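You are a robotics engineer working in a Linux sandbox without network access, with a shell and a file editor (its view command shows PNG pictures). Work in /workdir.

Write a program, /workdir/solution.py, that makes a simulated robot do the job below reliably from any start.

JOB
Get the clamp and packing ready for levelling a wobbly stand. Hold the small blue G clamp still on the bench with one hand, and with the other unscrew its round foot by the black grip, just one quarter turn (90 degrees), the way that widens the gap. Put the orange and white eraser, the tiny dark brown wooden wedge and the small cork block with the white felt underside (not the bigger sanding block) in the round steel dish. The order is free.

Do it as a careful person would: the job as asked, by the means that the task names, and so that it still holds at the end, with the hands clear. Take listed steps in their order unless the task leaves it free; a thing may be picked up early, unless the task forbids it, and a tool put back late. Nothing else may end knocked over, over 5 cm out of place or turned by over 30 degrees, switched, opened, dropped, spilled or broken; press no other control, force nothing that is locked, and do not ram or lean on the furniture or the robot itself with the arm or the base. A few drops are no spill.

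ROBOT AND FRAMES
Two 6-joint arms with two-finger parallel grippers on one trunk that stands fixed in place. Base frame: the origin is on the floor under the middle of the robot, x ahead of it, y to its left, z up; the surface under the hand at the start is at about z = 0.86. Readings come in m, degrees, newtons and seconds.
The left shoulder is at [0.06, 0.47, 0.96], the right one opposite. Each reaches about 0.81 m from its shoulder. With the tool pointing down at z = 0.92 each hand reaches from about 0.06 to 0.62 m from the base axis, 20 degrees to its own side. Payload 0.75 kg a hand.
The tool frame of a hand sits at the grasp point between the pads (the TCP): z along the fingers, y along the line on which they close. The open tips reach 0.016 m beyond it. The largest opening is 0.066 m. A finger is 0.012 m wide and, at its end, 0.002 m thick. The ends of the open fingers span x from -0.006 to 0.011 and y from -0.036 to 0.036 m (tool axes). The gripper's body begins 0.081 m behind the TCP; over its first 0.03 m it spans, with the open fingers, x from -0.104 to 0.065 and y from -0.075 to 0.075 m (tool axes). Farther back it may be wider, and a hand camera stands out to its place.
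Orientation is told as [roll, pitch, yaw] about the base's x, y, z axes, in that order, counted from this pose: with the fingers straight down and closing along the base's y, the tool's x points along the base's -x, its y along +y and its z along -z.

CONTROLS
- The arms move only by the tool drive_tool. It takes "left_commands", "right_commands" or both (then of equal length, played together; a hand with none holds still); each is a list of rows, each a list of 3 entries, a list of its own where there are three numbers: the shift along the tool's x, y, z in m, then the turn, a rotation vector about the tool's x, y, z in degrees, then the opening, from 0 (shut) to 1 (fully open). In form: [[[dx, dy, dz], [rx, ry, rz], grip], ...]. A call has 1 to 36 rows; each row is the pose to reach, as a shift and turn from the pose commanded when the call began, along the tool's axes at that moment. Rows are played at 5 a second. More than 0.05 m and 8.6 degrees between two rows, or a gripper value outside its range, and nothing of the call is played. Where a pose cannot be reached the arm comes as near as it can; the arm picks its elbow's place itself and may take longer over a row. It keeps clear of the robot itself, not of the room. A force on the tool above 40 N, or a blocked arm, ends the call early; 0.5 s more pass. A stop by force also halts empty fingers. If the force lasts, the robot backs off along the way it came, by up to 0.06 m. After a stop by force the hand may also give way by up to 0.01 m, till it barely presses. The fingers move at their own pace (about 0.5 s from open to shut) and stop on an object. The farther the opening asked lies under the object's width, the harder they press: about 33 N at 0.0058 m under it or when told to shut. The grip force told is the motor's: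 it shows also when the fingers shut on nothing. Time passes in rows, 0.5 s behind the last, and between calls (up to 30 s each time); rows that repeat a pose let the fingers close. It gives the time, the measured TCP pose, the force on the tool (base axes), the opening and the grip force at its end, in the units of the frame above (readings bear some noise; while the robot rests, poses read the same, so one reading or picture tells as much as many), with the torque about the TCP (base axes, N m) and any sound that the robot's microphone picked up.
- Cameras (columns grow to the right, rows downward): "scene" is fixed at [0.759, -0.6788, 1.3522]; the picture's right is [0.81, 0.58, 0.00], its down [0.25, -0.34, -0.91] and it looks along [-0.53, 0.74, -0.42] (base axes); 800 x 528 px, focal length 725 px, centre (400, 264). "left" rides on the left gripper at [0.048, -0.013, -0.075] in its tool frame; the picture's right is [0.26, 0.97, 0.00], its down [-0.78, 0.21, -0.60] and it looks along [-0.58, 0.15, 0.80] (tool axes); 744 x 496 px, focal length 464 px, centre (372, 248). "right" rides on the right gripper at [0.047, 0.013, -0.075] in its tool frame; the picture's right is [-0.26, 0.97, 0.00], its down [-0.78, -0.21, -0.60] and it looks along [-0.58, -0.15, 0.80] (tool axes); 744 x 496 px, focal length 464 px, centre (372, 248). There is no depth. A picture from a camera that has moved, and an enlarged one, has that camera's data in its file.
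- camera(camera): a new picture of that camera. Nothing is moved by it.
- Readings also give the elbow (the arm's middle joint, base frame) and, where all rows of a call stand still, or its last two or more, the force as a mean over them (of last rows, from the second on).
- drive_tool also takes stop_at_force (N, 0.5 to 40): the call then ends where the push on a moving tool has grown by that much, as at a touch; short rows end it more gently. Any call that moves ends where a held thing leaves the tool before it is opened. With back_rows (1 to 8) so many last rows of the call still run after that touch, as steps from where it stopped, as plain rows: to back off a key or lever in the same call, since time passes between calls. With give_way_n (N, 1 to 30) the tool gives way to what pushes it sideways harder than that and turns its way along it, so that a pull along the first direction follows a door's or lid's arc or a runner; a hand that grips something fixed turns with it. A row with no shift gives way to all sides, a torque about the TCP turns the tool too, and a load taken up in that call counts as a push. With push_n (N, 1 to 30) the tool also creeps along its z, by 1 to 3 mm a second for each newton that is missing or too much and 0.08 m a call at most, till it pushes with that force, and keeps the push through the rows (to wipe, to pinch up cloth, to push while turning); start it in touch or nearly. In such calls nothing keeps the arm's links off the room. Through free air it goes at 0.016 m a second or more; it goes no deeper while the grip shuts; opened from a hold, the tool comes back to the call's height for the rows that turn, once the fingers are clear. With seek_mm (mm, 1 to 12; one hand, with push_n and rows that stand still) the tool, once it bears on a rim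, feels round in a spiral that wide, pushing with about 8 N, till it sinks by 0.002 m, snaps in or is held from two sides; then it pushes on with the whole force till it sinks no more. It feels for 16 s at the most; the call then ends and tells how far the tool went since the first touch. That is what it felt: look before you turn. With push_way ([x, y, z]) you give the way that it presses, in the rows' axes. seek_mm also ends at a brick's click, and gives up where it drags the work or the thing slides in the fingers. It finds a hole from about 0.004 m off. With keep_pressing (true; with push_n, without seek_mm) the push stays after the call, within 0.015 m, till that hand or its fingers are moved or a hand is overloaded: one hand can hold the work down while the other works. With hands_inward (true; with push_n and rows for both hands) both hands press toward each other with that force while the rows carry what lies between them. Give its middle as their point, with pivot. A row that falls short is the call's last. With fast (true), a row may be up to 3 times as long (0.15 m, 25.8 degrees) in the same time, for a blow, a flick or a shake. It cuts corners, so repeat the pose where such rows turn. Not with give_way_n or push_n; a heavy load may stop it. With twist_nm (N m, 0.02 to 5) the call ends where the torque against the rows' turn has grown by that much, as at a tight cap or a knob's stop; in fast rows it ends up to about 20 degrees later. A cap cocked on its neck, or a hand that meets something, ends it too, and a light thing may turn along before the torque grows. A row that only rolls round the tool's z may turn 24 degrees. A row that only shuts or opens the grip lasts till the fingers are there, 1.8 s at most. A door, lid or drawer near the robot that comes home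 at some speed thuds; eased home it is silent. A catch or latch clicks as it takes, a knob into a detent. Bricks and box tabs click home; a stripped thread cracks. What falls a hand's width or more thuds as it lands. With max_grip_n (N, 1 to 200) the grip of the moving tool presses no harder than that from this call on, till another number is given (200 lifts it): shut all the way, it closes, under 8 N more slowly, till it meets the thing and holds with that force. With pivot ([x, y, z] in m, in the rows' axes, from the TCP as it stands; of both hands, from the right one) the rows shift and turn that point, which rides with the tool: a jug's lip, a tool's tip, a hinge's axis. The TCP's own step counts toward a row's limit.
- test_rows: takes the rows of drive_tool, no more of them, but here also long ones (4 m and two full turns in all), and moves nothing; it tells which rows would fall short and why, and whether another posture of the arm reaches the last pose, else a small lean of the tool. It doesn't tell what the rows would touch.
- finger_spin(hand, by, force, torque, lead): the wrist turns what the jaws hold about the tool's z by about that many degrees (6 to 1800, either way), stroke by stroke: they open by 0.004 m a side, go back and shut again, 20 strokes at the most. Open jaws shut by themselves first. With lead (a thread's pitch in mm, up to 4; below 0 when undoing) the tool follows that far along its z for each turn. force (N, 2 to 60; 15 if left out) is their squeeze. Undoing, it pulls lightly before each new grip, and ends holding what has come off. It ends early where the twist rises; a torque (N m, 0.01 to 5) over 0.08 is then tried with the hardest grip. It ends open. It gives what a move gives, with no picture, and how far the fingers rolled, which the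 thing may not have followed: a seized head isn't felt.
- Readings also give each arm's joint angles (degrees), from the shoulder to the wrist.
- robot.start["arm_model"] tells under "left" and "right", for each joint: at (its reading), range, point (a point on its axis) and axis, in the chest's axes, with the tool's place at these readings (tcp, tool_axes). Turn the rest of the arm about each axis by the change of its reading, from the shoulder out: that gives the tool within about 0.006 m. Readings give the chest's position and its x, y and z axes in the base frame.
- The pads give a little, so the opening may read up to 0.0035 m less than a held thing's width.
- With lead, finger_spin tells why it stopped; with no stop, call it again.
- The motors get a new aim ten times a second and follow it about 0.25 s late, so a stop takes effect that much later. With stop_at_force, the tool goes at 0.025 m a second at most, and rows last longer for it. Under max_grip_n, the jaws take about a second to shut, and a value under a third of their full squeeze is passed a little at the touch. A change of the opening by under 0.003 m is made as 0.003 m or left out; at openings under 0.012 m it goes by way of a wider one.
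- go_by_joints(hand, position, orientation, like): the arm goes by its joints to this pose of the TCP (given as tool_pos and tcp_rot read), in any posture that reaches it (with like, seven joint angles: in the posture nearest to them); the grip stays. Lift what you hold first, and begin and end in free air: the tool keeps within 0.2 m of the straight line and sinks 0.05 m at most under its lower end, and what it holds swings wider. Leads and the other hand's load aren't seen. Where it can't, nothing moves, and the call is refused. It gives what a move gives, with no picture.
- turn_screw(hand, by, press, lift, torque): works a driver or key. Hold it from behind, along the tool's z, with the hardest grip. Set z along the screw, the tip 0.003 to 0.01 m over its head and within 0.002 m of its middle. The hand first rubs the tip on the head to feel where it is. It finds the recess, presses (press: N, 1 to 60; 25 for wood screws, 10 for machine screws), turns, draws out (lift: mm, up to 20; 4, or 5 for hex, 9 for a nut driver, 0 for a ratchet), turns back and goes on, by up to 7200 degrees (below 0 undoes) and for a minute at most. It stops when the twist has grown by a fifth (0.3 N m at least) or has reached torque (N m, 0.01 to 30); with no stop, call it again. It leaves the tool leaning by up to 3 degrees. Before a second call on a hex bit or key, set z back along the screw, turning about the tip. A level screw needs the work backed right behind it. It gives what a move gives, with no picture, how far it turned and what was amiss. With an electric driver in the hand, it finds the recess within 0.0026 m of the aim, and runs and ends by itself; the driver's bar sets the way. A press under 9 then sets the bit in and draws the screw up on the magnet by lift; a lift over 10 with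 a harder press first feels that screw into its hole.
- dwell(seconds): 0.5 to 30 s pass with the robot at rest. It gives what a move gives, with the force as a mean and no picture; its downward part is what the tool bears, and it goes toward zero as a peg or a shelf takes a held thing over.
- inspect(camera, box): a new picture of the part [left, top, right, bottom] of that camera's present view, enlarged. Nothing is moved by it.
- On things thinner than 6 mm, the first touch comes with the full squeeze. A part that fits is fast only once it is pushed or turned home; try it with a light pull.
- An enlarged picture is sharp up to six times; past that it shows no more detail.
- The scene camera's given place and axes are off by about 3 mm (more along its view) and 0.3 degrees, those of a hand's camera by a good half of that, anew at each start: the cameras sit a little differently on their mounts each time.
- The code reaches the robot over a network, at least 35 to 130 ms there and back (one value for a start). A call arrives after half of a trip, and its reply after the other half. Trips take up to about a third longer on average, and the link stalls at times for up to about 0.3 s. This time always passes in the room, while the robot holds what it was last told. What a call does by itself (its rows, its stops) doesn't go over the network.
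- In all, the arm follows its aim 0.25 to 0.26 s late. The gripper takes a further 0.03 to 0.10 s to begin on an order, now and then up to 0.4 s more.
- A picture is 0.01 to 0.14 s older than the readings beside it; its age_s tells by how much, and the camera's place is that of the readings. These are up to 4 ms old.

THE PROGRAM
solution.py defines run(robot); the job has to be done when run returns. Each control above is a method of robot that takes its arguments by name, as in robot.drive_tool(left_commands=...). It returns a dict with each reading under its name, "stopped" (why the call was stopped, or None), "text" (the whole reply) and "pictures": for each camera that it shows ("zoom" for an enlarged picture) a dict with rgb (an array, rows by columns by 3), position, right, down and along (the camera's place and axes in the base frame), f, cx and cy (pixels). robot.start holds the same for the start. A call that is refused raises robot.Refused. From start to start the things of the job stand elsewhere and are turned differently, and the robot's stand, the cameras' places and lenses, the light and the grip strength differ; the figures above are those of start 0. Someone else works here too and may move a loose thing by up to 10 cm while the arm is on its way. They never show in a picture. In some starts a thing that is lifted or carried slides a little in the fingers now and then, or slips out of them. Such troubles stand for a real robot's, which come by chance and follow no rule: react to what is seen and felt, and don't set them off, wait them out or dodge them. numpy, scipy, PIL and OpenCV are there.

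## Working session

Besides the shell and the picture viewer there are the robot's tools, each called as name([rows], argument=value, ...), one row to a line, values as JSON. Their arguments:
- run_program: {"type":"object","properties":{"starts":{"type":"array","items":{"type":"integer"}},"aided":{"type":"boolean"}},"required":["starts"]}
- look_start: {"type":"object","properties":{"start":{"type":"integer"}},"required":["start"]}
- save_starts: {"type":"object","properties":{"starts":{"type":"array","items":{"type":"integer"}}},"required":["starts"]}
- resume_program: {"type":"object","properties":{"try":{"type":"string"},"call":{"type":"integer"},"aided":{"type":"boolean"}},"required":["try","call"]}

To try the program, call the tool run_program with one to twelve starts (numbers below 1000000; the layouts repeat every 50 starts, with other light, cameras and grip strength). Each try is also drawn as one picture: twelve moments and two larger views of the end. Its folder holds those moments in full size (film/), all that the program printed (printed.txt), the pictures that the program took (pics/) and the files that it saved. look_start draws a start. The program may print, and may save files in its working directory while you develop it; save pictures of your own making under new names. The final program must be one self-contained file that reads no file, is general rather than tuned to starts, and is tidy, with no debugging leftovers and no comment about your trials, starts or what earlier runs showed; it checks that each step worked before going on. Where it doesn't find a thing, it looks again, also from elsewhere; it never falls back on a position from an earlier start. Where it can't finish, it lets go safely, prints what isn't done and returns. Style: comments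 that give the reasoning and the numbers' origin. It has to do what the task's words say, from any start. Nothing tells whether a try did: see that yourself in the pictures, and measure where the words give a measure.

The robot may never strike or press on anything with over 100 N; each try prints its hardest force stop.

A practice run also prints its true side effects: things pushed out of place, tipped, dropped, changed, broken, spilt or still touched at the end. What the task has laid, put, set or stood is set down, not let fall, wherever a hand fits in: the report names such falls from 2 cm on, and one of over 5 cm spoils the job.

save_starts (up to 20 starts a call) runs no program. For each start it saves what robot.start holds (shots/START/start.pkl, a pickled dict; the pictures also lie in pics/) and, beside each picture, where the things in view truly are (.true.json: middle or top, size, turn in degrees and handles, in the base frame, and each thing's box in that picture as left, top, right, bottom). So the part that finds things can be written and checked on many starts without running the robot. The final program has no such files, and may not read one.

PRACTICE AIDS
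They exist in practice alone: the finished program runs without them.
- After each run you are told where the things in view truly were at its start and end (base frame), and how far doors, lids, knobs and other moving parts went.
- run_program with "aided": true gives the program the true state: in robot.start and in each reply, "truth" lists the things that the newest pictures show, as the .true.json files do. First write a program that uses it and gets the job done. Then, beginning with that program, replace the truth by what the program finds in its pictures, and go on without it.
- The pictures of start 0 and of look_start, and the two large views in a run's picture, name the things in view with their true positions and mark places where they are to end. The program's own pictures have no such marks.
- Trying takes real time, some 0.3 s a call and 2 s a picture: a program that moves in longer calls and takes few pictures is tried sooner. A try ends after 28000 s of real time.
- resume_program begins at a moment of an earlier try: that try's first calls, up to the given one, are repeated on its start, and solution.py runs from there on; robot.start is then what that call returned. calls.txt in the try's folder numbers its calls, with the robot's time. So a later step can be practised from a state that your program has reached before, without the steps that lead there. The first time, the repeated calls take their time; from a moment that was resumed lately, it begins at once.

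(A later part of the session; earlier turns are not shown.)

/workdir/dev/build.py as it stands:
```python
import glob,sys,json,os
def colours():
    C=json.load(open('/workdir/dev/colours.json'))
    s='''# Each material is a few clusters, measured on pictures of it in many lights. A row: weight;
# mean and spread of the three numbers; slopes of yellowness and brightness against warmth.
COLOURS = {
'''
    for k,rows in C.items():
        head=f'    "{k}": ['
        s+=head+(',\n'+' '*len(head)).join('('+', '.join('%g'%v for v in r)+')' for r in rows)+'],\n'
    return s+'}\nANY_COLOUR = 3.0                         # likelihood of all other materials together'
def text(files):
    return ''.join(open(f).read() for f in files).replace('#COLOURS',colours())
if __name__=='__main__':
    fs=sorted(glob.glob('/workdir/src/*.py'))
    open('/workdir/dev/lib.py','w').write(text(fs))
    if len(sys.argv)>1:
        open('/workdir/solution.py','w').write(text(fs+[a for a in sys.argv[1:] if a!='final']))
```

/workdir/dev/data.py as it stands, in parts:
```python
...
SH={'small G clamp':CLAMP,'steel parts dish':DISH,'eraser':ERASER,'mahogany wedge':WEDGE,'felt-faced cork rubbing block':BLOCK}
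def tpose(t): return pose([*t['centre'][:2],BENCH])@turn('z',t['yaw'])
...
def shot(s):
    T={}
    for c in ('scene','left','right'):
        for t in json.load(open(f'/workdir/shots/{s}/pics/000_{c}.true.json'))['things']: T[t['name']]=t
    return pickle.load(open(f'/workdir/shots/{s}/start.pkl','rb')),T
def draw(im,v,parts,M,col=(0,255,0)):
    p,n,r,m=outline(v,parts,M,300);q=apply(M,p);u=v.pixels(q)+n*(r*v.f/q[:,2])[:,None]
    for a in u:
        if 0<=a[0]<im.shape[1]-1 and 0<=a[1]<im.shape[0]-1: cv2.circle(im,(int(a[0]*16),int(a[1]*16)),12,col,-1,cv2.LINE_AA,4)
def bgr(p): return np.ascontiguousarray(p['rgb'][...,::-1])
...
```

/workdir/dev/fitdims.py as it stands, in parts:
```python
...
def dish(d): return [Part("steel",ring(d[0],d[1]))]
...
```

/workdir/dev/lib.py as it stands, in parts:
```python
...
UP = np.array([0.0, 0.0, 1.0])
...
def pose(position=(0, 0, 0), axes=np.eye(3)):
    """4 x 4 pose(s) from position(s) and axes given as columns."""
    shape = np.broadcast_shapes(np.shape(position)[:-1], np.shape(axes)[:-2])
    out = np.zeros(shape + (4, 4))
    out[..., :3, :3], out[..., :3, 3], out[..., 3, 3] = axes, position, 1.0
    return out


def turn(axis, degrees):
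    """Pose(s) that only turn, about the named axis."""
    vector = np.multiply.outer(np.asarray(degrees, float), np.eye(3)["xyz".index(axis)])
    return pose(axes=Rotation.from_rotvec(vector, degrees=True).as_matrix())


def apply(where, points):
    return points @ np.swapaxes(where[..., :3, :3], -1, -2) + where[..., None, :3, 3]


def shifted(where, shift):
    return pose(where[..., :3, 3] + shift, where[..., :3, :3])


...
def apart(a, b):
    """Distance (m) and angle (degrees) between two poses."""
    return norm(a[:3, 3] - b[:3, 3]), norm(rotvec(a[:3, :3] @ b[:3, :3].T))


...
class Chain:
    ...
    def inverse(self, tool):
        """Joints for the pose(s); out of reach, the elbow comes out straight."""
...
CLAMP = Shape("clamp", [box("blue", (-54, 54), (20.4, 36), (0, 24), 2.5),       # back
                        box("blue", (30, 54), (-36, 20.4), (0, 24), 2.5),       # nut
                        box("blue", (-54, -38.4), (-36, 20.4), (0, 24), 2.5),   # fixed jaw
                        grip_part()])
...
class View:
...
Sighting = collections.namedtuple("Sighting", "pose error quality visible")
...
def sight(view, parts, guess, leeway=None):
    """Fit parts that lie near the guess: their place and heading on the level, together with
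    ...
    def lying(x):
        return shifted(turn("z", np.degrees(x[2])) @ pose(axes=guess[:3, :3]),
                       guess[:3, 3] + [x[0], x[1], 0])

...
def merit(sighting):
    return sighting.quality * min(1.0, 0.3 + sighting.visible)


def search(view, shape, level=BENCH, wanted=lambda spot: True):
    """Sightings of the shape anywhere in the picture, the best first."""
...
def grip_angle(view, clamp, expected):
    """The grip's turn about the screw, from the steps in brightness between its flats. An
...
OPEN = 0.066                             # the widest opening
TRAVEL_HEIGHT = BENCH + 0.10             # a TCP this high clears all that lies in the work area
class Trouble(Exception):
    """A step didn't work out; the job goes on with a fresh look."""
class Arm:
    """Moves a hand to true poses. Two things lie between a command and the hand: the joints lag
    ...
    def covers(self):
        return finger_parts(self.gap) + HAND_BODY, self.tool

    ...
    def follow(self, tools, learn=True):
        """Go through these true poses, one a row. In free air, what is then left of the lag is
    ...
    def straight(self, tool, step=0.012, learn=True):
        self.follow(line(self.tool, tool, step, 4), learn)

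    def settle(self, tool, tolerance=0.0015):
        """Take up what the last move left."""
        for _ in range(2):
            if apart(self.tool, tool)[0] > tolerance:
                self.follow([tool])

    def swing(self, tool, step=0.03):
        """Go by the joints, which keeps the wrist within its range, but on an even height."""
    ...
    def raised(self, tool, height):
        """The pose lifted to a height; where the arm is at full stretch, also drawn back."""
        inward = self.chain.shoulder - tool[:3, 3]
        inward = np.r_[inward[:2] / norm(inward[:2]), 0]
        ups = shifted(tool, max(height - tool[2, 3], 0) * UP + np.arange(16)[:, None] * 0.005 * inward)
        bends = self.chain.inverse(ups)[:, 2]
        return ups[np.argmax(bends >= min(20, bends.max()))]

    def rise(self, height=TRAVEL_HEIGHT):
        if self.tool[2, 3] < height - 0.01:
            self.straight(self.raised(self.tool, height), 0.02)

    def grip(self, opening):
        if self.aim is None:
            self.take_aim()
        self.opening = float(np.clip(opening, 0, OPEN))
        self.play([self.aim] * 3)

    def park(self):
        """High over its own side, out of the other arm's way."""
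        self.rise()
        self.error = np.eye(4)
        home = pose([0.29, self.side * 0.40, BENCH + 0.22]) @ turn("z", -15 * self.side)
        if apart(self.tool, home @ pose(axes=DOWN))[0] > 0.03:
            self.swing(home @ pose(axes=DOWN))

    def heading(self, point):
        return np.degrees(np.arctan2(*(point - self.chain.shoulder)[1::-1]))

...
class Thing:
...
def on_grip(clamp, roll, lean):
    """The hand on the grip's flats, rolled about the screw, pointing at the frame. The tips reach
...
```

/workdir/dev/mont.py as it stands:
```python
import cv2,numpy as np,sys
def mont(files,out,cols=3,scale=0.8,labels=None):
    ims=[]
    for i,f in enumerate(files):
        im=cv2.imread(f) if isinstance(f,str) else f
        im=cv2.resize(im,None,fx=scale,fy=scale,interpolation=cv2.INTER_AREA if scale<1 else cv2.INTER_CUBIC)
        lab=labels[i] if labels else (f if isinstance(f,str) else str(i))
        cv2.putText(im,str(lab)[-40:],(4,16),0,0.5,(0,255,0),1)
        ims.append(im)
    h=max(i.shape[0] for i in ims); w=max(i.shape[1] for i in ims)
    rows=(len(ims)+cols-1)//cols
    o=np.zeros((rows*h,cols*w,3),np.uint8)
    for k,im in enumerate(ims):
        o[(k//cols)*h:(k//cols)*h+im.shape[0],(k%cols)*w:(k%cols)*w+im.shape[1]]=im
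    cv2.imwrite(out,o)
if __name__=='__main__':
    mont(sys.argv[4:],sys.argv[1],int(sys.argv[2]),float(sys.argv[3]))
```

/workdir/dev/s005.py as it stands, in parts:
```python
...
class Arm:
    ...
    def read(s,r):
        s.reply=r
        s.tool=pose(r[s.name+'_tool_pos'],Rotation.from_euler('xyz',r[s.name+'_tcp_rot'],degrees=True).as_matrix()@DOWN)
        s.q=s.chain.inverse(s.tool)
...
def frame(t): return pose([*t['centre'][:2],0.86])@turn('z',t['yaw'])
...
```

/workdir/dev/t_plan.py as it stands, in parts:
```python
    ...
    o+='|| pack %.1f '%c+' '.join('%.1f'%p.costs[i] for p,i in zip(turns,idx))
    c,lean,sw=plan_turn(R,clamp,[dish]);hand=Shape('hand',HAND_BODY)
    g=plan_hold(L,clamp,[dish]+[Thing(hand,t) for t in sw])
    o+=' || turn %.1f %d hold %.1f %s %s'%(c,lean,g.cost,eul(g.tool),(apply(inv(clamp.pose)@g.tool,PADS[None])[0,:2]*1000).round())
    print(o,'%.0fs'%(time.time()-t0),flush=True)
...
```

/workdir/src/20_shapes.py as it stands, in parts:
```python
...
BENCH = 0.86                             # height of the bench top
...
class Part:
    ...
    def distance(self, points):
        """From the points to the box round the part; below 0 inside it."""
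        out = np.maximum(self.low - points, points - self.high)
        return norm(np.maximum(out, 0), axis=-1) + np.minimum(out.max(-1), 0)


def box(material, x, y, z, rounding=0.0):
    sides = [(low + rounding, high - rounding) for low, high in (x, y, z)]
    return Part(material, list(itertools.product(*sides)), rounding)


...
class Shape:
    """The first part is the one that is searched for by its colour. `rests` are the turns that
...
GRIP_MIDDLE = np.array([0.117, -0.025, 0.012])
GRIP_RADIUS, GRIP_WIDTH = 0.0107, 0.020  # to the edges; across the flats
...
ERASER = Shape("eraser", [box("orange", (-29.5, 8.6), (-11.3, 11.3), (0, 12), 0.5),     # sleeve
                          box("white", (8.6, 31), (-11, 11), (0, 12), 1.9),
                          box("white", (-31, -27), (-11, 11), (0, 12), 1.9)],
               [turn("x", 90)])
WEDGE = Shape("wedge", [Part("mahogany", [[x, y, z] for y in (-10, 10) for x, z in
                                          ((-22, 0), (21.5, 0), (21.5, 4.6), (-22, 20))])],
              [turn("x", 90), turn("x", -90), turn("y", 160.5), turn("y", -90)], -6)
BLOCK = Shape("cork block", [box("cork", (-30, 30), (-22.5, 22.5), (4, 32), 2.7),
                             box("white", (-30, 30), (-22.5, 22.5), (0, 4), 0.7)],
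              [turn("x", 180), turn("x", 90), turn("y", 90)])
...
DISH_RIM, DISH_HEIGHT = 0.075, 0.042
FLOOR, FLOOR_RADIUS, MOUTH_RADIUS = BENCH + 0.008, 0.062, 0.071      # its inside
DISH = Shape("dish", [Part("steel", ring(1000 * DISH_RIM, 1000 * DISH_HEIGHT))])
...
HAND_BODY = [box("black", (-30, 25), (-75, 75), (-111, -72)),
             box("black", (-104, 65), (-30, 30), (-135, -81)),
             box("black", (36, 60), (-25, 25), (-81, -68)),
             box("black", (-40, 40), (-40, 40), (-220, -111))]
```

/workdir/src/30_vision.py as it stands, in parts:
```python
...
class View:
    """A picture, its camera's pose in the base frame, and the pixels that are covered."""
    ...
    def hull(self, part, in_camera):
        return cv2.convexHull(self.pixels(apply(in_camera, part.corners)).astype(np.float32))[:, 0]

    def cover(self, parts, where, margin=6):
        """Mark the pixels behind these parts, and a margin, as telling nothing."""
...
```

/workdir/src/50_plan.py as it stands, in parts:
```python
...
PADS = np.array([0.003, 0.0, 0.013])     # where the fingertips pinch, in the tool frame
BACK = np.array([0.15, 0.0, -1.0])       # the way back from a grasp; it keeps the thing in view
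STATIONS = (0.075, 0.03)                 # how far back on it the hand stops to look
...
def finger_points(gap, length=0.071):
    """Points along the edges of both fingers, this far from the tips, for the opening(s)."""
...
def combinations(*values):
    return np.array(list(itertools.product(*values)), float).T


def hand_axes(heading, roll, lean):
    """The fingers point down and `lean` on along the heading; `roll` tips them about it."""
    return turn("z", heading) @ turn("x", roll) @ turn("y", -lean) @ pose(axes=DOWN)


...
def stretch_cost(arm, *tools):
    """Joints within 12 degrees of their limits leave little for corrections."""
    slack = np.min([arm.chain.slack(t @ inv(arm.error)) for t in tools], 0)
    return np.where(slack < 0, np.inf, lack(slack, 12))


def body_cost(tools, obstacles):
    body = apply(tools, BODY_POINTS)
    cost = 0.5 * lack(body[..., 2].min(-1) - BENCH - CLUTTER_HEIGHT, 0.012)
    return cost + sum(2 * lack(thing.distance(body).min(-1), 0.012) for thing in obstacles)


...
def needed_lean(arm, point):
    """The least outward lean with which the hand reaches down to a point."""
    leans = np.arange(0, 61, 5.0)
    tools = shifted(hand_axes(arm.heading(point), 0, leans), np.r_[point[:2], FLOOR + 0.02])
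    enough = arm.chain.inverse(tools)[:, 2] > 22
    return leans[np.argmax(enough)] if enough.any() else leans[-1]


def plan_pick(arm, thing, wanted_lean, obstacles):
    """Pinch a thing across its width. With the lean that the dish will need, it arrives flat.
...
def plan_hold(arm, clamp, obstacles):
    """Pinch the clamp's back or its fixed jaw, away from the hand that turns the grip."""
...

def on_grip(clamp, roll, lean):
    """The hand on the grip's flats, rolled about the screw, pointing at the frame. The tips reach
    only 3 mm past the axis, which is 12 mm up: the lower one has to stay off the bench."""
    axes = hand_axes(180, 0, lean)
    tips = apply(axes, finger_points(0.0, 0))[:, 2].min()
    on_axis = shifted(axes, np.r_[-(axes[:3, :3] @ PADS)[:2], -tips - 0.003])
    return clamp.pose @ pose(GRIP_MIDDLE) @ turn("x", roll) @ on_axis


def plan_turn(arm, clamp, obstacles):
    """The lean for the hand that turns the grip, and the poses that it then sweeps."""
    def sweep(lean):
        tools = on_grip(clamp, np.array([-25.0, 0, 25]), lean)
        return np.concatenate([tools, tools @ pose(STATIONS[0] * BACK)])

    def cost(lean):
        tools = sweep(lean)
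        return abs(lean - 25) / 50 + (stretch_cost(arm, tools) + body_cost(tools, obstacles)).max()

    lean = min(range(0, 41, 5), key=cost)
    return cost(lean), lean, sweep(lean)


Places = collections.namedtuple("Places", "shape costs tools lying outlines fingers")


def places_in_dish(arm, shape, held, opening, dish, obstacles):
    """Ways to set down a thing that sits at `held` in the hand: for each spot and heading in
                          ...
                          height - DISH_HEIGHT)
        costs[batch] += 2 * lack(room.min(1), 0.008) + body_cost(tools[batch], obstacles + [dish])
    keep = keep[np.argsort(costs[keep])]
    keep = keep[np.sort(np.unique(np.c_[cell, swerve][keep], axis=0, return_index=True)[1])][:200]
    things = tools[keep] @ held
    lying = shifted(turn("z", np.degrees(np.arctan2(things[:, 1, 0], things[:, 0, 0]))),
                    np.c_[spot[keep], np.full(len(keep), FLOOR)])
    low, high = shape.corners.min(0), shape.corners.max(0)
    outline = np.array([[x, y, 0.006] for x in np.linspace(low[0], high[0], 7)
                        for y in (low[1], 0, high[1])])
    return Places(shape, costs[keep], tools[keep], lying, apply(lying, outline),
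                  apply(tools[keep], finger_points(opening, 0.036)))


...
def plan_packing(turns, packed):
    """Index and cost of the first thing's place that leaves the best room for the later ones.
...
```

View /workdir/v/a.png

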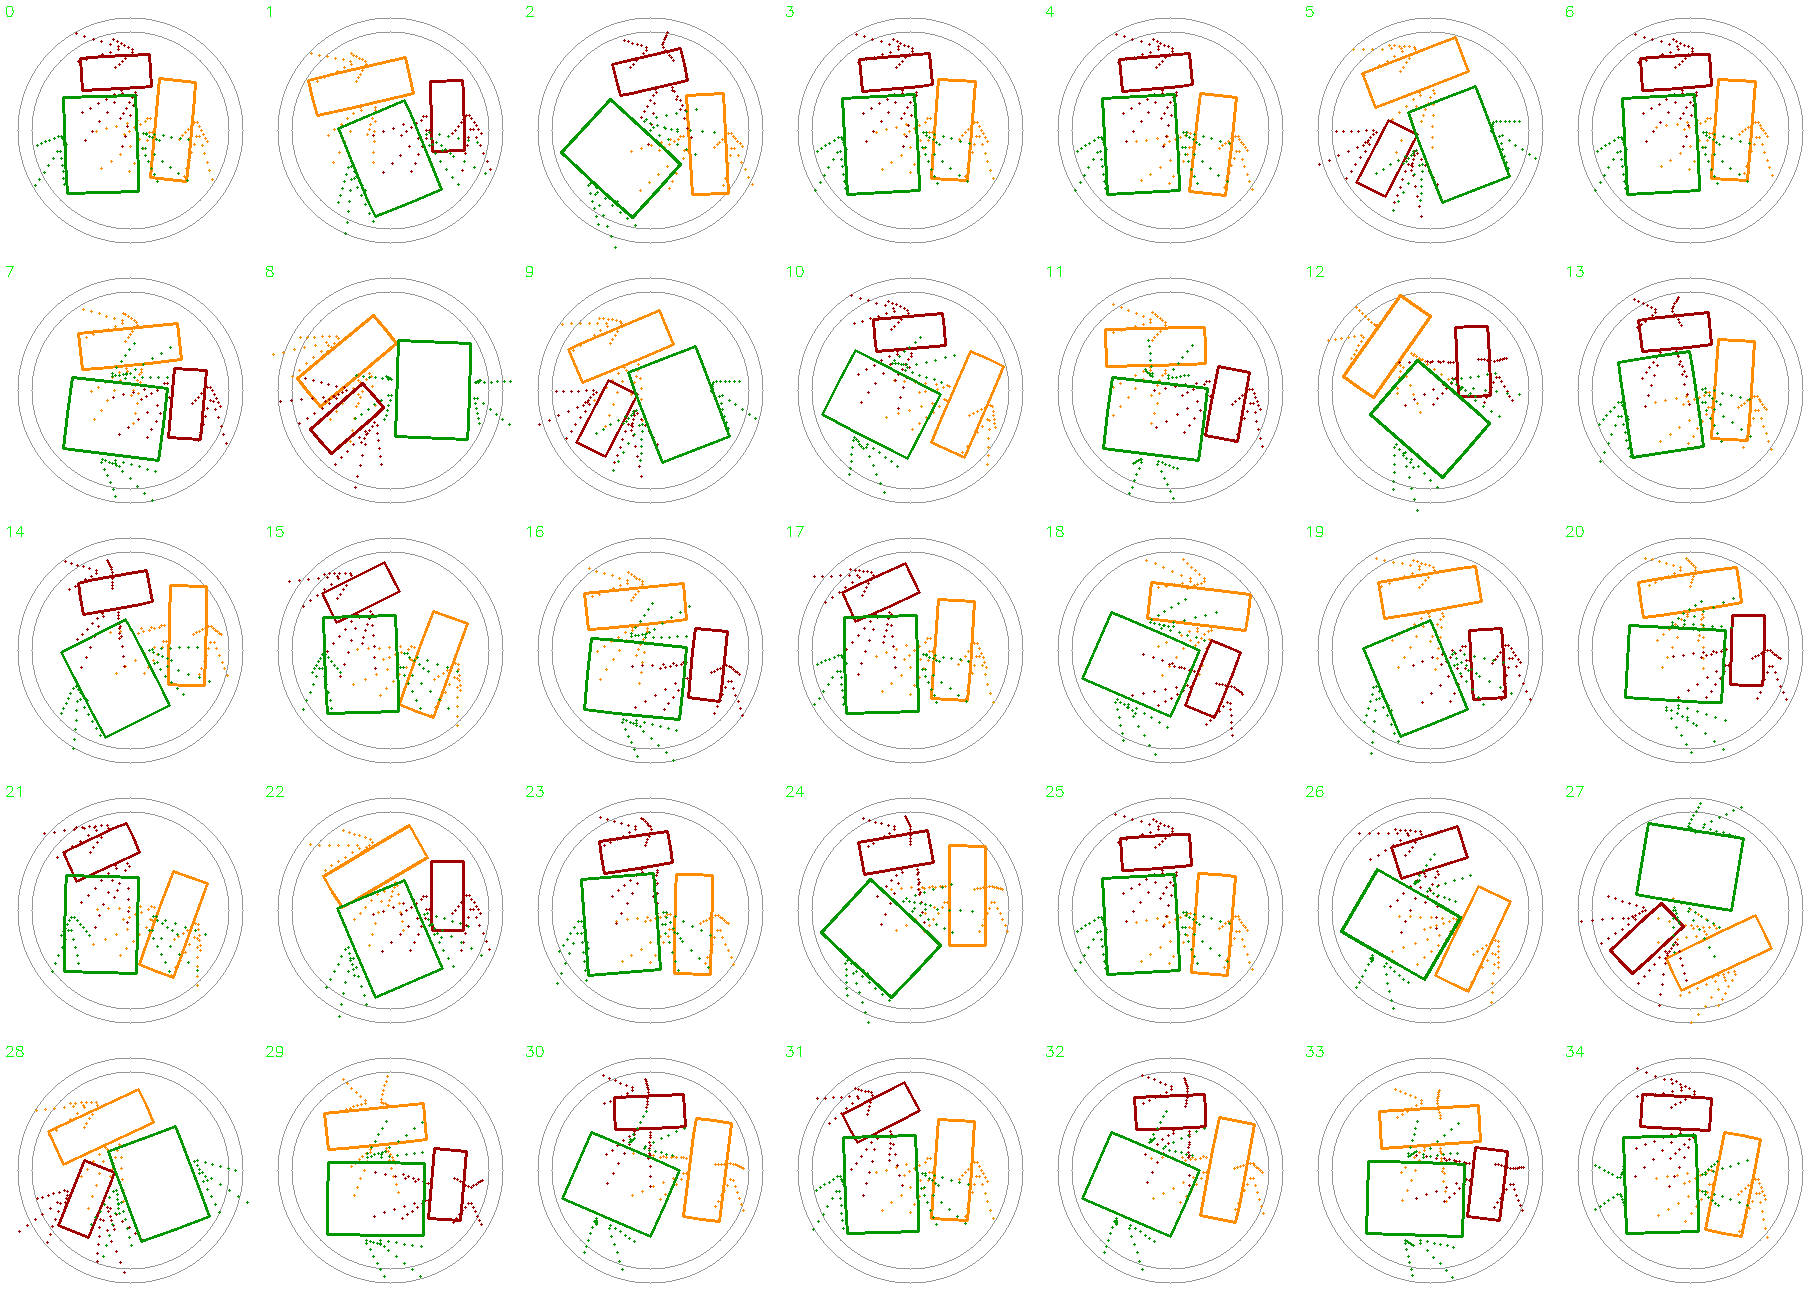

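```bash
cd /workdir; cat > dev/t_turn.py <<'E'
from data import *
class Rb: pass
for s in (3,19,23,5):
    st,T=shot(s);r=Rb();r.start=st;R=Arm(r,'right');c=Thing(CLAMP,tpose(T['small G clamp']));print(s,T['small G clamp']['centre'],T['small G clamp']['yaw'])
    for lean in (0,15,30):
        t=on_grip(c,np.array([-25.,0,25]),lean);print(lean,R.chain.inverse(t).round(0).tolist())
print(st['arm_model']['right']['range'],st['arm_model']['right']['at'])
E
python dev/t_turn.py
```

```text
3 [0.402, -0.006, 0.872] -57.0
0 [[41.0, 10.0, 0.0, 4.0, 124.0, -80.0], [43.0, 41.0, 55.0, 0.0, 76.0, -80.0], [45.0, 56.0, 85.0, -8.0, 36.0, -72.0]]
15 [[36.0, 9.0, 0.0, 19.0, 122.0, -76.0], [37.0, 42.0, 58.0, 16.0, 73.0, -91.0], [38.0, 56.0, 87.0, 23.0, 35.0, -105.0]]
30 [[31.0, 16.0, 16.0, 32.0, 112.0, -79.0], [31.0, 41.0, 60.0, 31.0, 74.0, -102.0], [31.0, 53.0, 86.0, 47.0, 44.0, -130.0]]
19 [0.459, 0.076, 0.872] -64.0
0 [[43.0, 9.0, 0.0, 8.0, 122.0, -70.0], [45.0, 12.0, 0.0, -0.0, 102.0, -71.0], [49.0, 39.0, 56.0, -12.0, 50.0, -61.0]]
15 [[39.0, 8.0, 0.0, 23.0, 118.0, -67.0], [40.0, 16.0, 10.0, 15.0, 92.0, -75.0], [43.0, 42.0, 63.0, 11.0, 42.0, -83.0]]
30 [[34.0, 7.0, 0.0, 36.0, 113.0, -65.0], [35.0, 23.0, 27.0, 30.0, 82.0, -84.0], [37.0, 42.0, 66.0, 38.0, 43.0, -109.0]]
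23 [0.395, 0.064, 0.872] -53.0
0 [[47.0, 9.0, 0.0, 5.0, 124.0, -79.0], [48.0, 26.0, 28.0, -0.0, 88.0, -79.0], [50.0, 46.0, 69.0, -8.0, 43.0, -72.0]]
15 [[42.0, 9.0, 0.0, 20.0, 121.0, -75.0], [43.0, 29.0, 34.0, 15.0, 83.0, -86.0], [44.0, 47.0, 72.0, 19.0, 40.0, -98.0]]
30 [[37.0, 7.0, 0.0, 34.0, 117.0, -72.0], [37.0, 29.0, 38.0, 30.0, 82.0, -94.0], [37.0, 45.0, 72.0, 43.0, 47.0, -122.0]]
5 [0.415, -0.038, 0.872] -90.0
0 [[37.0, 39.0, 55.0, 15.0, 94.0, -55.0], [44.0, 53.0, 77.0, 0.0, 66.0, -46.0], [53.0, 61.0, 94.0, -29.0, 45.0, -19.0]]
15 [[32.0, 45.0, 68.0, 26.0, 82.0, -62.0], [39.0, 59.0, 87.0, 15.0, 53.0, -59.0], [47.0, 67.0, 104.0, -17.0, 26.0, -33.0]]
30 [[27.0, 49.0, 79.0, 40.0, 72.0, -73.0], [33.0, 62.0, 96.0, 37.0, 45.0, -82.0], [40.0, 69.0, 112.0, 41.0, 13.0, -94.0]]
[[-175.0, 175.0], [-104.0, 70.0], [0.0, 0.0], [2.0, 178.0], [-175.0, 175.0], [-105.0, 126.0], [-175.0, 175.0]] [50.27, 8.3, 0.0, 72.2, -0.01, 100.21, 50.2]
```

```bash
cd /workdir; python - <<'E'
s=open('src/50_plan.py').read()
a=s.index("def on_grip(");b=s.index("Places = coll")
s=s[:a]+'''def on_grip(clamp, roll, lean):
    """The hand on the grip, rolled about the screw, pointing at the frame. The tips reach only
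    3 mm past the axis, which is 12 mm up: the lower one has to stay off the bench."""
    axes = hand_axes(180, 0, lean)
    tips = apply(axes, finger_points(0.0, 0))[..., 2].min(-1)
    shift = np.concatenate([-(axes[..., :3, :3] @ PADS)[..., :2], -tips[..., None] - 0.003], -1)
    return clamp.pose @ pose(GRIP_MIDDLE) @ turn("x", roll) @ shifted(axes, shift)


Stroke = collections.namedtuple("Stroke", "cost roll lean sweep")


def plan_stroke(arm, clamp, angle, by, obstacles):
    """Roll and lean at which to take the grip, now at `angle`, to turn it on `by` degrees: on
    its flats and with the hand upright if the reach allows."""
    roll, lean = combinations(angle % 45 + np.arange(-90, 46, 7.5), range(0, 51, 5))
    ends = [on_grip(clamp, roll + part, lean) for part in (0, by)]
    sweep = np.stack(ends + [end @ pose(STATIONS[0] * BACK) for end in ends], 1)
    tipped = np.maximum(np.abs(roll), np.abs(roll + by))
    costs = (np.abs(lean - 25) / 50 + np.abs((roll - angle + 22.5) % 45 - 22.5) / 22.5
             + (tipped / 30) ** 4 + stretch_cost(arm, *sweep.swapaxes(0, 1))
             + body_cost(sweep, obstacles).max(1))
    best = costs.argmin()
    return Stroke(costs[best], roll[best], lean[best], sweep[best])


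'''+s[b:]
s=s.replace('''    outline = np.array([[x, y, 0.006] for x in np.linspace(low[0], high[0], 7)
                        for y in (low[1], 0, high[1])])''','''    outline = np.array([[x, y, 0.006] for x in np.linspace(low[0], high[0], 9)
                        for y in np.linspace(low[1], high[1], 7)
                        if x in (low[0], high[0]) or y in (low[1], high[1])])''')
open('src/50_plan.py','w').write(s)
s=open('src/20_shapes.py').read()
s=s.replace('''             box("black", (-40, 40), (-40, 40), (-220, -111))]
''','''             box("black", (-40, 40), (-40, 40), (-220, -111))]
HAND = Shape("hand", HAND_BODY)
''')
open('src/20_shapes.py','w').write(s)
s=open('dev/t_plan.py').read()
s=s.replace("c,lean,sw=plan_turn(R,clamp,[dish]);hand=Shape('hand',HAND_BODY)","S=[plan_stroke(R,clamp,a,22.5,[dish]) for a in (0,22.5)];sw=[t for k in S for t in k.sweep];hand=HAND").replace("turn %.1f %d hold","turn %s hold").replace("%(c,lean,g.cost","%([(round(float(k.cost),1),int(k.roll),int(k.lean)) for k in S],g.cost")
open('dev/t_plan.py','w').write(s)
E
cat > src/60_job.py <<'E'
# -------------------------------------------------------------------------- job
SURE = 0.6                               # merit of a close sighting that can be acted on
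CARRY_HEIGHT = BENCH + DISH_HEIGHT + 0.016      # of a carried thing's underside
QUARTER_TURN, STROKE = 90.0, 22.5        # the hand can't roll far so near the bench


def corrected(view, sighting):
    """Put a hand's view where a sighting says that it truly is."""
    tool = view.pivot @ sighting.error
    view.camera, view.pivot = tool @ inv(view.pivot) @ view.camera, tool


def locate(view, thing, level=BENCH):
    """A sure sighting near the camera: where the thing was or, failing that, elsewhere."""
    sighting = sight(view, thing.shape.parts, thing.pose)
    if merit(sighting) < 0.85:
        found = search(view, thing.shape, level,
                       lambda spot: norm(spot - view.camera[:3, 3]) < 0.4)
        if found and merit(found[0]) > merit(sighting) + 0.05:
            sighting = found[0]
    return sighting if merit(sighting) > SURE else None


class Job:
    def __init__(self, robot):
        self.robot = robot
        self.arms = self.left, self.right = Arm(robot, "left"), Arm(robot, "right")
        self.clamp, self.dish = Thing(CLAMP), Thing(DISH)
        # The low things go in first: the fingers that bring the block can then pass over them.
        self.packing = [Thing(ERASER), Thing(WEDGE), Thing(BLOCK)]
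        self.things = [self.clamp, self.dish] + self.packing
        self.first_angle, self.angle = None, 0.0         # of the grip about the screw
        self.turned = False

    def other(self, arm):
        return self.right if arm is self.left else self.left

    def obstacles(self, *but):
        return [thing for thing in self.things
                if thing.pose is not None and not thing.packed and thing not in but]

    # ---- looking
    def scene_view(self, covers=()):
        picture = self.robot.camera(camera="scene")["pictures"]["scene"]
        return View(picture, covers=[arm.covers() for arm in self.arms] + list(covers))

    def hand_view(self, arm, covers=()):
        return arm.view([self.other(arm).covers(), *covers])

    def hover(self, arm, point, distance=0.24):
        """Bring the hand's camera over a point, which then shows above the fingertips."""
        self.other(arm).park()
        arm.rise()
        arm.error = np.eye(4)
        leans = np.arange(0, 46, 5.0)
        axes = hand_axes(arm.heading(point), 0, leans)
        ahead = arm.mount[:3, 3] + distance * np.array([-0.4, 0.0, 0.92])
        tools = shifted(axes, point - axes[:, :3, :3] @ ahead)
        tools[:, 2, 3] = np.maximum(tools[:, 2, 3], TRAVEL_HEIGHT)
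        slack = arm.chain.slack(tools)
        if slack.max() < 0:
            return False
        arm.opening = OPEN
        arm.swing(tools[np.argmax(slack >= min(8, slack.max()))])
        return True

    def look_over(self, arm, thing):
        """Look at a thing from above, and note its neighbours in the same picture. Returns the
        view, or None if the thing isn't there."""
        for _ in range(3):
            aimed = thing.middle
            if not self.hover(arm, aimed):
                return None
            view = self.hand_view(arm)
            sighting = locate(view, thing)
            if sighting is None:
                return None
            thing.pose = sighting.pose
            if norm(thing.middle - aimed) < 0.04:
                break
        arm.error = sighting.error
        corrected(view, sighting)
        for neighbour in self.obstacles(thing):
            if norm(neighbour.middle - thing.middle) < 0.2:
                seen = sight(view, neighbour.shape.parts, neighbour.pose, view.spread / 4)
                if merit(seen) > SURE:
                    neighbour.pose = seen.pose
        return view

    def glimpses(self, shape):
        """Poses worth a close look: from the scene camera, then from above the whole bench."""
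        yield from (s.pose for s in search(self.scene_view(), shape) if merit(s) > 0.3)
        for x, y in itertools.product((0.55, 0.33), (0.0, 0.28, -0.28)):
            arm = self.left if y >= 0 else self.right
            if self.hover(arm, np.array([x, y, BENCH]), 0.36):
                found = search(self.hand_view(arm), shape)
                yield from (s.pose for s in found if merit(s) > 0.5)

    def find(self, thing, arm=None):
        """Get a close view of a thing, where it was last seen or wherever it is now. Without
        an arm given, the nearer one looks. Returns that arm and the view."""
        known, tried = [] if thing.pose is None else [thing.pose], []
        for where in itertools.chain(known, self.glimpses(thing.shape)):
            if sum(apart(where, there)[0] < 0.03 for there in tried) < 2:
                tried.append(where)
                thing.pose = where
                looker = arm or min(self.arms, key=lambda a: a.distance(thing.middle))
                view = self.look_over(looker, thing)
                if view is not None:
                    return looker, view
        thing.pose = None
        raise Trouble(f"the {thing.name} is nowhere to be seen")

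    def align(self, arm, thing, view):
        """Correct the hand's error by a thing in its view. False if the thing has moved."""
        sighting = locate(view, thing)
        if sighting is None:
            raise Trouble(f"the {thing.name} is out of sight")
        arm.error = arm.error @ sighting.error
        corrected(view, sighting)
        shift, angle = apart(sighting.pose, thing.pose)
        if thing is self.dish:           # it is round: its heading tells nothing
            sighting, angle = sighting._replace(pose=pose(sighting.pose[:3, 3], thing.pose[:3, :3])), 0
        if shift > 0.02 or angle > 10:
            thing.pose = sighting.pose
            return False
        # The rest is put down to the hand, so that the thing keeps its place among the others.
        change = thing.pose @ inv(sighting.pose)
        arm.error = inv(arm.reading) @ change @ arm.tool
        view.camera, view.pivot = change @ view.camera, change @ view.pivot
        return True

    def approach(self, arm, thing, tool, opening):
        """Come in to a grasp, looking again on the way."""
        for back, move, gap in zip(STATIONS, (arm.swing, arm.straight), (OPEN, opening)):
            move(tool @ pose(back * BACK))
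            if not self.align(arm, thing, self.hand_view(arm)):
                raise Trouble(f"the {thing.name} has moved")
            if back == STATIONS[0]:
                arm.grip(opening)
        arm.settle(tool @ pose(STATIONS[1] * BACK), 0.003)
        arm.straight(tool, 0.008)
        arm.settle(tool)

    def withdraw(self, arm, opening):
        """Let go, and leave by the way of the approach."""
        arm.grip(opening)
        arm.straight(arm.tool @ pose(STATIONS[0] * BACK))

    # ---- packing
    def check_dish(self, arm=None):
        """Look into the dish and note what lies in it."""
        arm, view = self.find(self.dish, arm)
        mouth = np.zeros(view.covered.shape, np.uint8)
        cv2.fillConvexPoly(mouth, view.hull(DISH.parts[0], inv(view.camera) @ self.dish.pose)
                           .astype(np.int32), 1)
        for thing in self.packing:
            share = view.share(thing.shape.material) > 0.5
            patch = cv2.morphologyEx(mouth * share, cv2.MORPH_OPEN, np.ones((5, 5)))
            found = search(view, thing.shape, FLOOR,
                           lambda spot: norm((spot - self.dish.middle)[:2]) < DISH_RIM)
            scale = view.f / norm(self.dish.middle - view.camera[:3, 3])
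            area = patch.sum() / (2 * thing.shape.radius * scale) ** 2
            thing.packed = bool(found) and merit(found[0]) > 0.45
            self.note("in dish", thing.name, area=area, merit=merit(found[0]) if found else 0)
            if thing.packed:
                thing.pose = found[0].pose
        return arm

    def note(self, *a, **k):
        pass

    def pick(self, arm, thing):
        """Take a thing up. Returns its pose in the hand and its width between the fingers."""
        grasp = plan_pick(arm, thing, needed_lean(arm, self.dish.middle), self.obstacles(thing))
        if grasp.tool is None:
            raise Trouble(f"the {thing.name} is out of reach")
        self.approach(arm, thing, grasp.tool, grasp.opening)
        arm.grip(0)
        if not grasp.width - 0.006 < arm.gap < grasp.width + 0.004:
            self.withdraw(arm, grasp.opening)
            raise Trouble(f"the fingers didn't shut squarely on the {thing.name}")
        held = inv(arm.tool) @ thing.pose
        arm.straight(arm.raised(arm.tool, arm.tool[2, 3] + CARRY_HEIGHT - BENCH))
        return held, grasp.width

    def in_hand(self, arm, thing, held, view):
        """The pose of a thing in the hand, which may have slid. It is then covered in the view."""
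        if arm.gap < 0.006:
            raise Trouble(f"the {thing.name} has slipped out")
        sighting = sight(view, thing.shape.parts, arm.tool @ held,
                         (0.006, 0.004, 0.006, 0.15, 0.3, 0.3))
        self.note("in hand", thing.name, merit=merit(sighting), visible=sighting.visible)
        if merit(sighting) > 0.45:
            held = inv(arm.tool @ sighting.error) @ sighting.pose
        view.cover(thing.shape.parts, arm.tool @ held)
        return held

    def plan_place(self, arm, thing, held, width):
        """The hand's pose for setting a thing down, with room left for those still to come."""
        fixed = [self.clamp] if self.clamp.pose is not None else []
        turns = [places_in_dish(arm, thing.shape, held, width + 0.007, self.dish, fixed)]
        if not len(turns[0].costs):
            raise Trouble(f"the dish is out of the {arm.name} arm's reach")
        for later in self.packing:
            if later is not thing and not later.packed and later.pose is not None:
                hand = min(self.arms, key=lambda a: a.distance(later.middle))
                grasp = plan_pick(hand, later, needed_lean(hand, self.dish.middle), [])
                if grasp.tool is not None:
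                    places = places_in_dish(hand, later.shape, inv(grasp.tool) @ later.pose,
                                            grasp.width + 0.007, self.dish, fixed)
                    turns += [places] if len(places.costs) else []
        (best, *_), cost = plan_packing(turns, [t for t in self.packing if t.packed])
        self.note("place", thing.name, cost=cost, lying=turns[0].lying[best], dish=self.dish.pose)
        return turns[0].tools[best]

    def pack(self, thing):
        arm, _ = self.find(thing)
        self.check_dish(arm)
        error_at_dish = arm.error
        self.find(thing, arm)
        held, width = self.pick(arm, thing)
        held = self.in_hand(arm, thing, held, self.hand_view(arm))
        arm.error = error_at_dish
        for _ in range(3):
            tool = self.plan_place(arm, thing, held, width)
            above = arm.raised(tool, tool[2, 3] + CARRY_HEIGHT - FLOOR)
            arm.swing(above, 0.02)
            view = self.hand_view(arm)
            held = self.in_hand(arm, thing, held, view)
            if self.align(arm, self.dish, view):
                break
        arm.settle(above, 0.003)
        arm.straight(shifted(tool, -0.002 * UP), 0.008, learn=False)
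        arm.grip(width + 0.007)
        arm.straight(above)
        thing.pose = tool @ held
        self.check_dish(arm)

    # ---- the screw
    def hold_clamp(self):
        arm, clamp = self.left, self.clamp
        self.find(clamp, arm)
        others = self.obstacles(clamp)
        strokes = [plan_stroke(self.right, clamp, angle, STROKE, others) for angle in (0, STROKE)]
        grasp = plan_hold(arm, clamp, others + [Thing(HAND, at) for s in strokes for at in s.sweep])
        if grasp.tool is None or not all(np.isfinite(s.cost) for s in strokes):
            raise Trouble("the clamp is out of reach")
        self.approach(arm, clamp, grasp.tool, grasp.opening)
        arm.grip(0)
        if abs(arm.gap - grasp.width) > 0.005:
            self.withdraw(arm, grasp.opening)
            raise Trouble("the fingers didn't shut squarely on the clamp")
        arm.follow([shifted(arm.tool, -0.002 * UP)], learn=False)     # bear lightly on it
        return grasp, strokes[0]

    def read_grip(self, expected):
        view = self.hand_view(self.right)
        self.align(self.right, self.clamp, view)
        angle = grip_angle(view, self.clamp.pose, expected)
        self.note("grip", expected=expected, angle=angle)
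        self.angle = expected if angle is None else angle

    def unscrew(self):
        arm, clamp = self.right, self.clamp
        hold, stroke = self.hold_clamp()
        others = self.obstacles(clamp) + [Thing(HAND, self.left.tool)]
        station = on_grip(clamp, stroke.roll, stroke.lean) @ pose(STATIONS[0] * BACK)
        arm.swing(arm.raised(station, TRAVEL_HEIGHT + 0.03))
        arm.straight(station)
        self.read_grip(self.angle)
        if self.first_angle is None:
            self.first_angle = self.angle
        for _ in range(10):
            left = self.first_angle + QUARTER_TURN - self.angle
            if abs(left) < 3:
                self.turned = True
                break
            by = left / np.ceil(abs(left) / (STROKE + 3))
            stroke = plan_stroke(arm, clamp, self.angle, by, others)
            self.note("stroke", by=by, roll=stroke.roll, lean=stroke.lean, cost=stroke.cost)
            self.approach(arm, clamp, stroke.sweep[0], GRIP_WIDTH + 0.011)
            arm.grip(0)
            arm.follow(on_grip(clamp, stroke.roll + np.linspace(0, by, 9)[1:], stroke.lean), False)
            self.withdraw(arm, GRIP_WIDTH + 0.009)
            arm.grip(OPEN)
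            self.read_grip(self.angle + by)
        arm.park()
        self.withdraw(self.left, hold.opening)

    def run(self):
        view = View(self.robot.start["pictures"]["scene"], covers=[a.covers() for a in self.arms])
        for thing in self.things:
            found = search(view, thing.shape)
            thing.pose = found[0].pose if found and merit(found[0]) > 0.3 else None
        for _ in range(8):
            todo = [thing for thing in self.packing if not thing.packed]
            try:
                if todo:
                    self.pack(todo[0])
                elif not self.turned:
                    self.unscrew()
            except Trouble as trouble:
                print(trouble)
        for arm in self.arms:
            arm.park()


def run(robot):
    Job(robot).run()
E
cat > dev/hook.py <<'E'

# ---- development hooks
import pickle,time,traceback,os
LOG=[];TRUTH={}
class Spy:
    def __init__(s,robot): s.r=robot;s.start=robot.start;s.Refused=robot.Refused;s.n=0;s.t=0
    def __getattr__(s,name):
        def call(**k):
            s.n+=1
            try: r=getattr(s.r,name)(**k)
            except s.Refused as e: LOG.append(('refused',s.n,name,str(e)));raise
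            s.t=r.get('time',s.t)
            for t in r.get('truth') or []: TRUTH[t['name']]=t
            if name=='camera':
                p=dict(r['pictures'][k['camera']]);p['rgb']=cv2.imencode('.jpg',p['rgb'][...,::-1],[1,97,cv2.IMWRITE_JPEG_SAMPLING_FACTOR,cv2.IMWRITE_JPEG_SAMPLING_FACTOR_444])[1]
                LOG.append(('pic',s.n,k['camera'],p,r.get('truth'),[f.name for f in traceback.extract_stack()[-6:-1]]))
            else: LOG.append(('call',s.n,name,k,{a:b for a,b in r.items() if a not in('pictures','truth') and (a!='text' or r['stopped'])}))
            return r
        return call
def _wrap(owner,name,what):
    f=getattr(owner,name) if owner else globals()[name]
    def g(*a,**k):
        r=f(*a,**k);LOG.append((name,SPY.n,what(r,*a,**k)));return r
    setattr(owner,name,g) if owner else globals().__setitem__(name,g)
_sight=sight
def _sg(r,view,parts,guess,leeway=None):
    return dict(mat=parts[0].material,guess=guess,s=tuple(r),camera=view.camera,pivot=view.pivot,by=traceback.extract_stack()[-3].name)
_wrap(None,'sight',_sg)
_wrap(Arm,'follow',lambda r,a,tools,learn=True:dict(arm=a.name,target=np.asarray(tools)[-1],tool=a.tool,reading=a.reading,error=a.error,learned=a.learned.copy(),way=a.way,n=len(tools),by=[f.name for f in traceback.extract_stack()[-5:-2]]))
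_wrap(None,'plan_pick',lambda r,a,t,l,o:dict(thing=t.name,pose=t.pose,g=tuple(r),real=bool(o)))
_wrap(None,'plan_hold',lambda r,a,t,o:dict(thing=t.name,pose=t.pose,g=tuple(r),real=True))
_wrap(None,'grip_angle',lambda r,v,c,e:dict(angle=r,expected=e,truth=TRUTH.get('small G clamp screw',{}).get('now'),clamp=c,camera=v.camera))
Job.note=lambda s,*a,**k:LOG.append(('note',SPY.n,a,k))
_print=print
def print(*a):
    LOG.append(('print',SPY.n,' '.join(map(str,a))));_print(SPY.n,*a)
_run=run
def run(robot):
    global SPY
    SPY=Spy(robot);st=dict(robot.start);LOG.clear();TRUTH.clear();LOG.append(('start',0,st));t0=time.time()
    for t in st.get('truth') or []: TRUTH[t['name']]=t
    try: _run(SPY)
    except Exception: print('CRASH',traceback.format_exc()[-900:])
    finally: pickle.dump(LOG,open('log.pkl','wb'));_print('calls',SPY.n,'sim %.0f real %.0f'%(SPY.t,time.time()-t0))
E
python dev/build.py dev/hook.py; python dev/t_plan.py 3 19 23 15 17; python -c "import solution"
```

```text
 3 | 0.1 tilt 35 sk 0 | 0.1 tilt 35 sk 0 | 0.0 tilt 30 sk 0 || pack 0.6 0.3 -0.1 0.0 || turn [(0.3, 0, 25), (0.7, -7, 25)] hold 0.0 tilt 20 [-46.  -5.] 5s
19 | 0.8 tilt 33 sk 0 | 0.1 tilt 30 sk 0 | 0.3 tilt 40 sk 0 || pack 1.6 0.2 0.3 0.9 || turn [(0.7, 0, 30), (1.7, 0, 30)] hold 0.0 tilt 20 [-46.  -5.] 4s
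23 | 0.0 tilt 25 sk 0 | 0.0 tilt 25 sk 0 | 0.1 tilt 35 sk 0 || pack 0.9 0.2 -0.1 0.5 || turn [(0.3, 0, 25), (1.3, 0, 25)] hold 0.0 tilt 20 [-46. -20.] 5s
15 | 0.3 tilt 35 sk 0 | 0.3 tilt 35 sk 0 | 0.1 tilt 40 sk 0 || pack 3.6 1.2 1.0 1.1 || turn [(0.3, 0, 25), (0.3, -22, 25)] hold 0.0 tilt 20 [-46. -20.] 4s
17 | 0.2 tilt 35 sk 0 | 0.2 tilt 35 sk 0 | 0.0 tilt 25 sk 0 || pack 1.9 0.6 0.5 0.3 || turn [(0.4, -7, 25), (0.3, -22, 25)] hold 0.0 tilt 20 [-46.  -5.] 4s
```

run_program(starts=[0], aided=true)

```text
start 0: the program ran to its end; ended at 546 s after 263 calls; force stops 0; side effects: mahogany wedge is still touched; eraser was let fall 5 cm into its place; picture: runs/006_start0/film.png
truly, at the start (base frame, m): small G clamp middle [0.415, 0.012, 0.872], turned -90.0 degrees; small G clamp screw middle [0.39, -0.084, 0.872], turned to 0.0 degrees (shut -4320.0, open 2880.0); eraser middle [0.559, 0.183, 0.866], turned -162.0 degrees; steel parts dish middle [0.55, -0.026, 0.881], turned -171.0 degrees; mahogany wedge middle [0.481, 0.371, 0.87], turned 148.0 degrees; felt-faced cork rubbing block middle [0.338, -0.262, 0.876], turned -141.0 degrees; small G clamp pad middle [0.39, 0.011, 0.872], slid to 0.0 (shut -0.036, open 0.024); maple headstock veneer middle [0.595, -0.22, 0.861], turned -93.0 degrees; middle bench drawer middle [0.453, -0.2, 0.731], slid to 0.0 (shut 0.0, open 0.34)
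truly, at the end (base frame, m): small G clamp middle [0.415, 0.012, 0.872], turned -90.0 degrees; small G clamp screw middle [0.39, -0.084, 0.872], turned to 0.0 degrees (shut -4320.0, open 2880.0); eraser middle [0.581, -0.007, 0.885], turned 130.0 degrees; steel parts dish middle [0.55, -0.026, 0.881], turned -171.0 degrees; mahogany wedge middle [0.275, 0.399, 1.076], turned 164.0 degrees; felt-faced cork rubbing block middle [0.338, -0.262, 0.876], turned -141.0 degrees; slotted rosewood fingerboard middle [0.31, 0.55, 0.863], turned -90.0 degrees; mahogany block middle [0.6, 0.51, 0.872], turned -116.0 degrees; caliper slider middle [0.584, -0.589, 0.867], slid to -0.0 (shut 0.0, open 0.11); cavity cover template middle [0.544, -0.65, 0.862], turned -90.0 degrees; maple headstock veneer middle [0.595, -0.22, 0.861], turned -93.0 degrees; vernier caliper middle [0.562, -0.642, 0.866], turned -106.0 degrees; black pickup bobbin middle [0.67, 0.38, 0.867], turned -74.0 degrees; maple block middle [0.595, 0.65, 0.872], turned -73.0 degrees; small G clamp pad middle [0.39, 0.011, 0.872], slid to 0.0 (shut -0.036, open 0.024)
truly, parts that move: small G clamp screw turns from -4320 (shut) to 2880 (open) degrees: 0 at the start, 0 to 0 on the way, 0 at the end; small G clamp pad slides from -36 (shut) to 24 (open) mm: 0 at the start, 0 to 0 on the way, 0 at the end; middle bench drawer slides from 0 (shut) to 340 (open) mm: 0 at the start, 0 to 0 on the way, 0 at the end; caliper slider slides from 0 (shut) to 110 (open) mm: -0 at the start, -0 to -0 on the way, -0 at the end; left bench drawer slides from 0 (shut) to 340 (open) mm: 0 at the start, 0 to 0 on the way, 0 at the end; winder speed dial turns from 0 (shut) to 180 (open) degrees: 0 at the start, 0 to 0 on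 the way, 0 at the end; counter reset key slides from 0 (shut) to 2 (open) mm: -0 at the start, -0 to -0 on the way, -0 at the end; glue pot dial turns from 0 (shut) to 180 (open) degrees: 0 at the start, 0 to 0 on the way, 0 at the end
22 the dish is out of sight
50 the eraser is nowhere to be seen
73 the eraser is nowhere to be seen
85 the eraser is out of sight
106 the dish is out of sight
156 the wedge is nowhere to be seen
203 the wedge is nowhere to be seen
262 the dish is out of sight
calls 263 sim 546 real 802
```

```bash
cd /workdir; cat > dev/rl.py <<'E'
from data import *
def load(run): return pickle.load(open(glob.glob(f'/workdir/runs/{run}*/log.pkl')[-1] if not run.endswith('pkl') else run,'rb'))
def pic(e):
    p=dict(e[3]);p['rgb']=cv2.imdecode(p['rgb'],1)[...,::-1];return p
MAT={s.material:s for s in SH.values()}
def pics(L,a=0,b=1e9,only=None,scale=0.6,cols=4,out='/workdir/v/a.jpg'):
    ims=[];labs=[]
    for e in L:
        if e[0]=='pic' and a<=e[1]<=b and (only is None or only(e)):
            p=pic(e);im=bgr(p);v=View.__new__(View);v.f=p['f'];v.centre=np.array([p['cx'],p['cy']])-.5;best={}
            for s in L:
                if s[0]=='sight' and s[1]==e[1]:
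                    S=Sighting(*s[2]['s']);k=(s[2]['mat'],s[2]['by']=='in_hand')
                    if k not in best or merit(S)>merit(best[k][0]): best[k]=(S,s[2])
            lab=f'{e[1]} {e[2][0]} '
            for k,(S,d) in best.items():
                if merit(S)>0.25:
                    draw(im,v,MAT[k[0]].parts,inv(d['camera'])@d['pivot']@inv(S.error)@inv(d['pivot'])@S.pose,(0,255,0) if merit(S)>0.6 else (0,0,255));lab+='%s%.2f '%(k[0][:2],merit(S))
            ims.append(im);labs.append(lab)
    mont(ims,out,cols,scale,labs)
def story(L,a=0,b=1e9,moves=True):
    for e in L:
        if not a<=e[1]<=b: continue
        if e[0]=='follow' and moves:
            d=e[2];print(e[1],d['arm'][0],'/'.join(d['by'][-2:]),d['n'],'to',(d['target'][:3,3]*1000).round(0),'err',((d['tool']-d['target'])[:3,3]*1000).round(1),'%.1f'%apart(d['tool'],d['target'])[1])
        if e[0]=='call':
            r=e[4];h='left' if 'left_commands' in e[3] or e[3].get('hand')=='left' else 'right';rows=e[3].get(h+'_commands')
            if r['stopped']: print(e[1],'STOP',r['text'][:700])
            if rows and len(rows)==3 and norm(rows[-1][0])<1e-6: print(e[1],h[0],'grip %.1f -> %.1f'%(rows[0][2]*66,r[h+'_finger_gap']*1000),'F',r[h+'_grasp_force'],r[h+'_wrist_force'])
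        if e[0]=='note': print(e[1],*e[2],{k:(round(float(v),2) if np.ndim(v)==0 and v is not None else v if v is None else (v[:3,3]*1000).round().tolist()) for k,v in e[3].items()})
        if e[0] in('print','refused'): print(e[1],*e[2:])
        if e[0]=='grip_angle': print(e[1],'angle',e[2]['angle'],'truth',e[2]['truth'])
if __name__=='__main__':
    L=load(sys.argv[1]);a,b=map(int,sys.argv[2:4]) if len(sys.argv)>2 else (0,1e9)
    story(L,a,b);pics(L,a,b)
E
python dev/rl.py 006_start0 0 26
```

```text
2 r park/swing 13 to [ 290. -400. 1080.] err [ 1.6  0.5 -0.4] 0.2
4 l hover/swing 12 to [ 532.  230. 1012.] err [-0.2  0.7 -1.1] 0.2
6 l hover/swing 8 to [ 495.   47. 1023.] err [ 0.6 -1.6  2.7] 0.6
7 in dish eraser {'area': 0.0, 'merit': 0.0}
7 in dish wedge {'area': 0.0, 'merit': 0.0}
7 in dish cork block {'area': 0.0, 'merit': 0.0}
8 l hover/swing 8 to [ 531.  227. 1012.] err [ 0.2  0.6 -2. ] 0.5
10 l approach/swing 13 to [510. 174. 935.] err [ 0.6 -0.5  1.7] 0.4
12 l grip 38.6 -> 39.0 F 0.0 [9.7, -9.2, -3.4]
13 l approach/straight 5 to [540. 183. 902.] err [-0.2  0.3  0.7] 0.4
15 l approach/straight 4 to [560. 190. 880.] err [-0.  -2.   1.8] 0.5
16 l approach/settle 1 to [560. 190. 880.] err [ 0.3 -1.8  1.8] 0.4
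17 l approach/settle 1 to [560. 190. 880.] err [ 0.4 -1.2  1.9] 0.4
18 l grip 0.0 -> 20.8 F 32.9 [-7.8, 4.8, 5.5]
19 l pick/straight 5 to [560. 191. 940.] err [ 1.   2.9 -0.2] 0.7
20 in hand eraser {'merit': 0.61, 'visible': 0.69}
20 place eraser {'cost': 1.46, 'lying': [582.0, -18.0, 868.0], 'dish': [555.0, -27.0, 860.0]}
21 l pack/swing 15 to [573. -15. 942.] err [-0.6 -0.2 -3.2] 0.6
22 in hand eraser {'merit': 0.07, 'visible': 0.79}
22 the dish is out of sight
23 l rise/straight 2 to [569. -11. 960.] err [-1.1  0.5 -2.7] 0.5
24 l hover/swing 11 to [ 531.  227. 1012.] err [ 1.2  3.4 -3.9] 0.9
```

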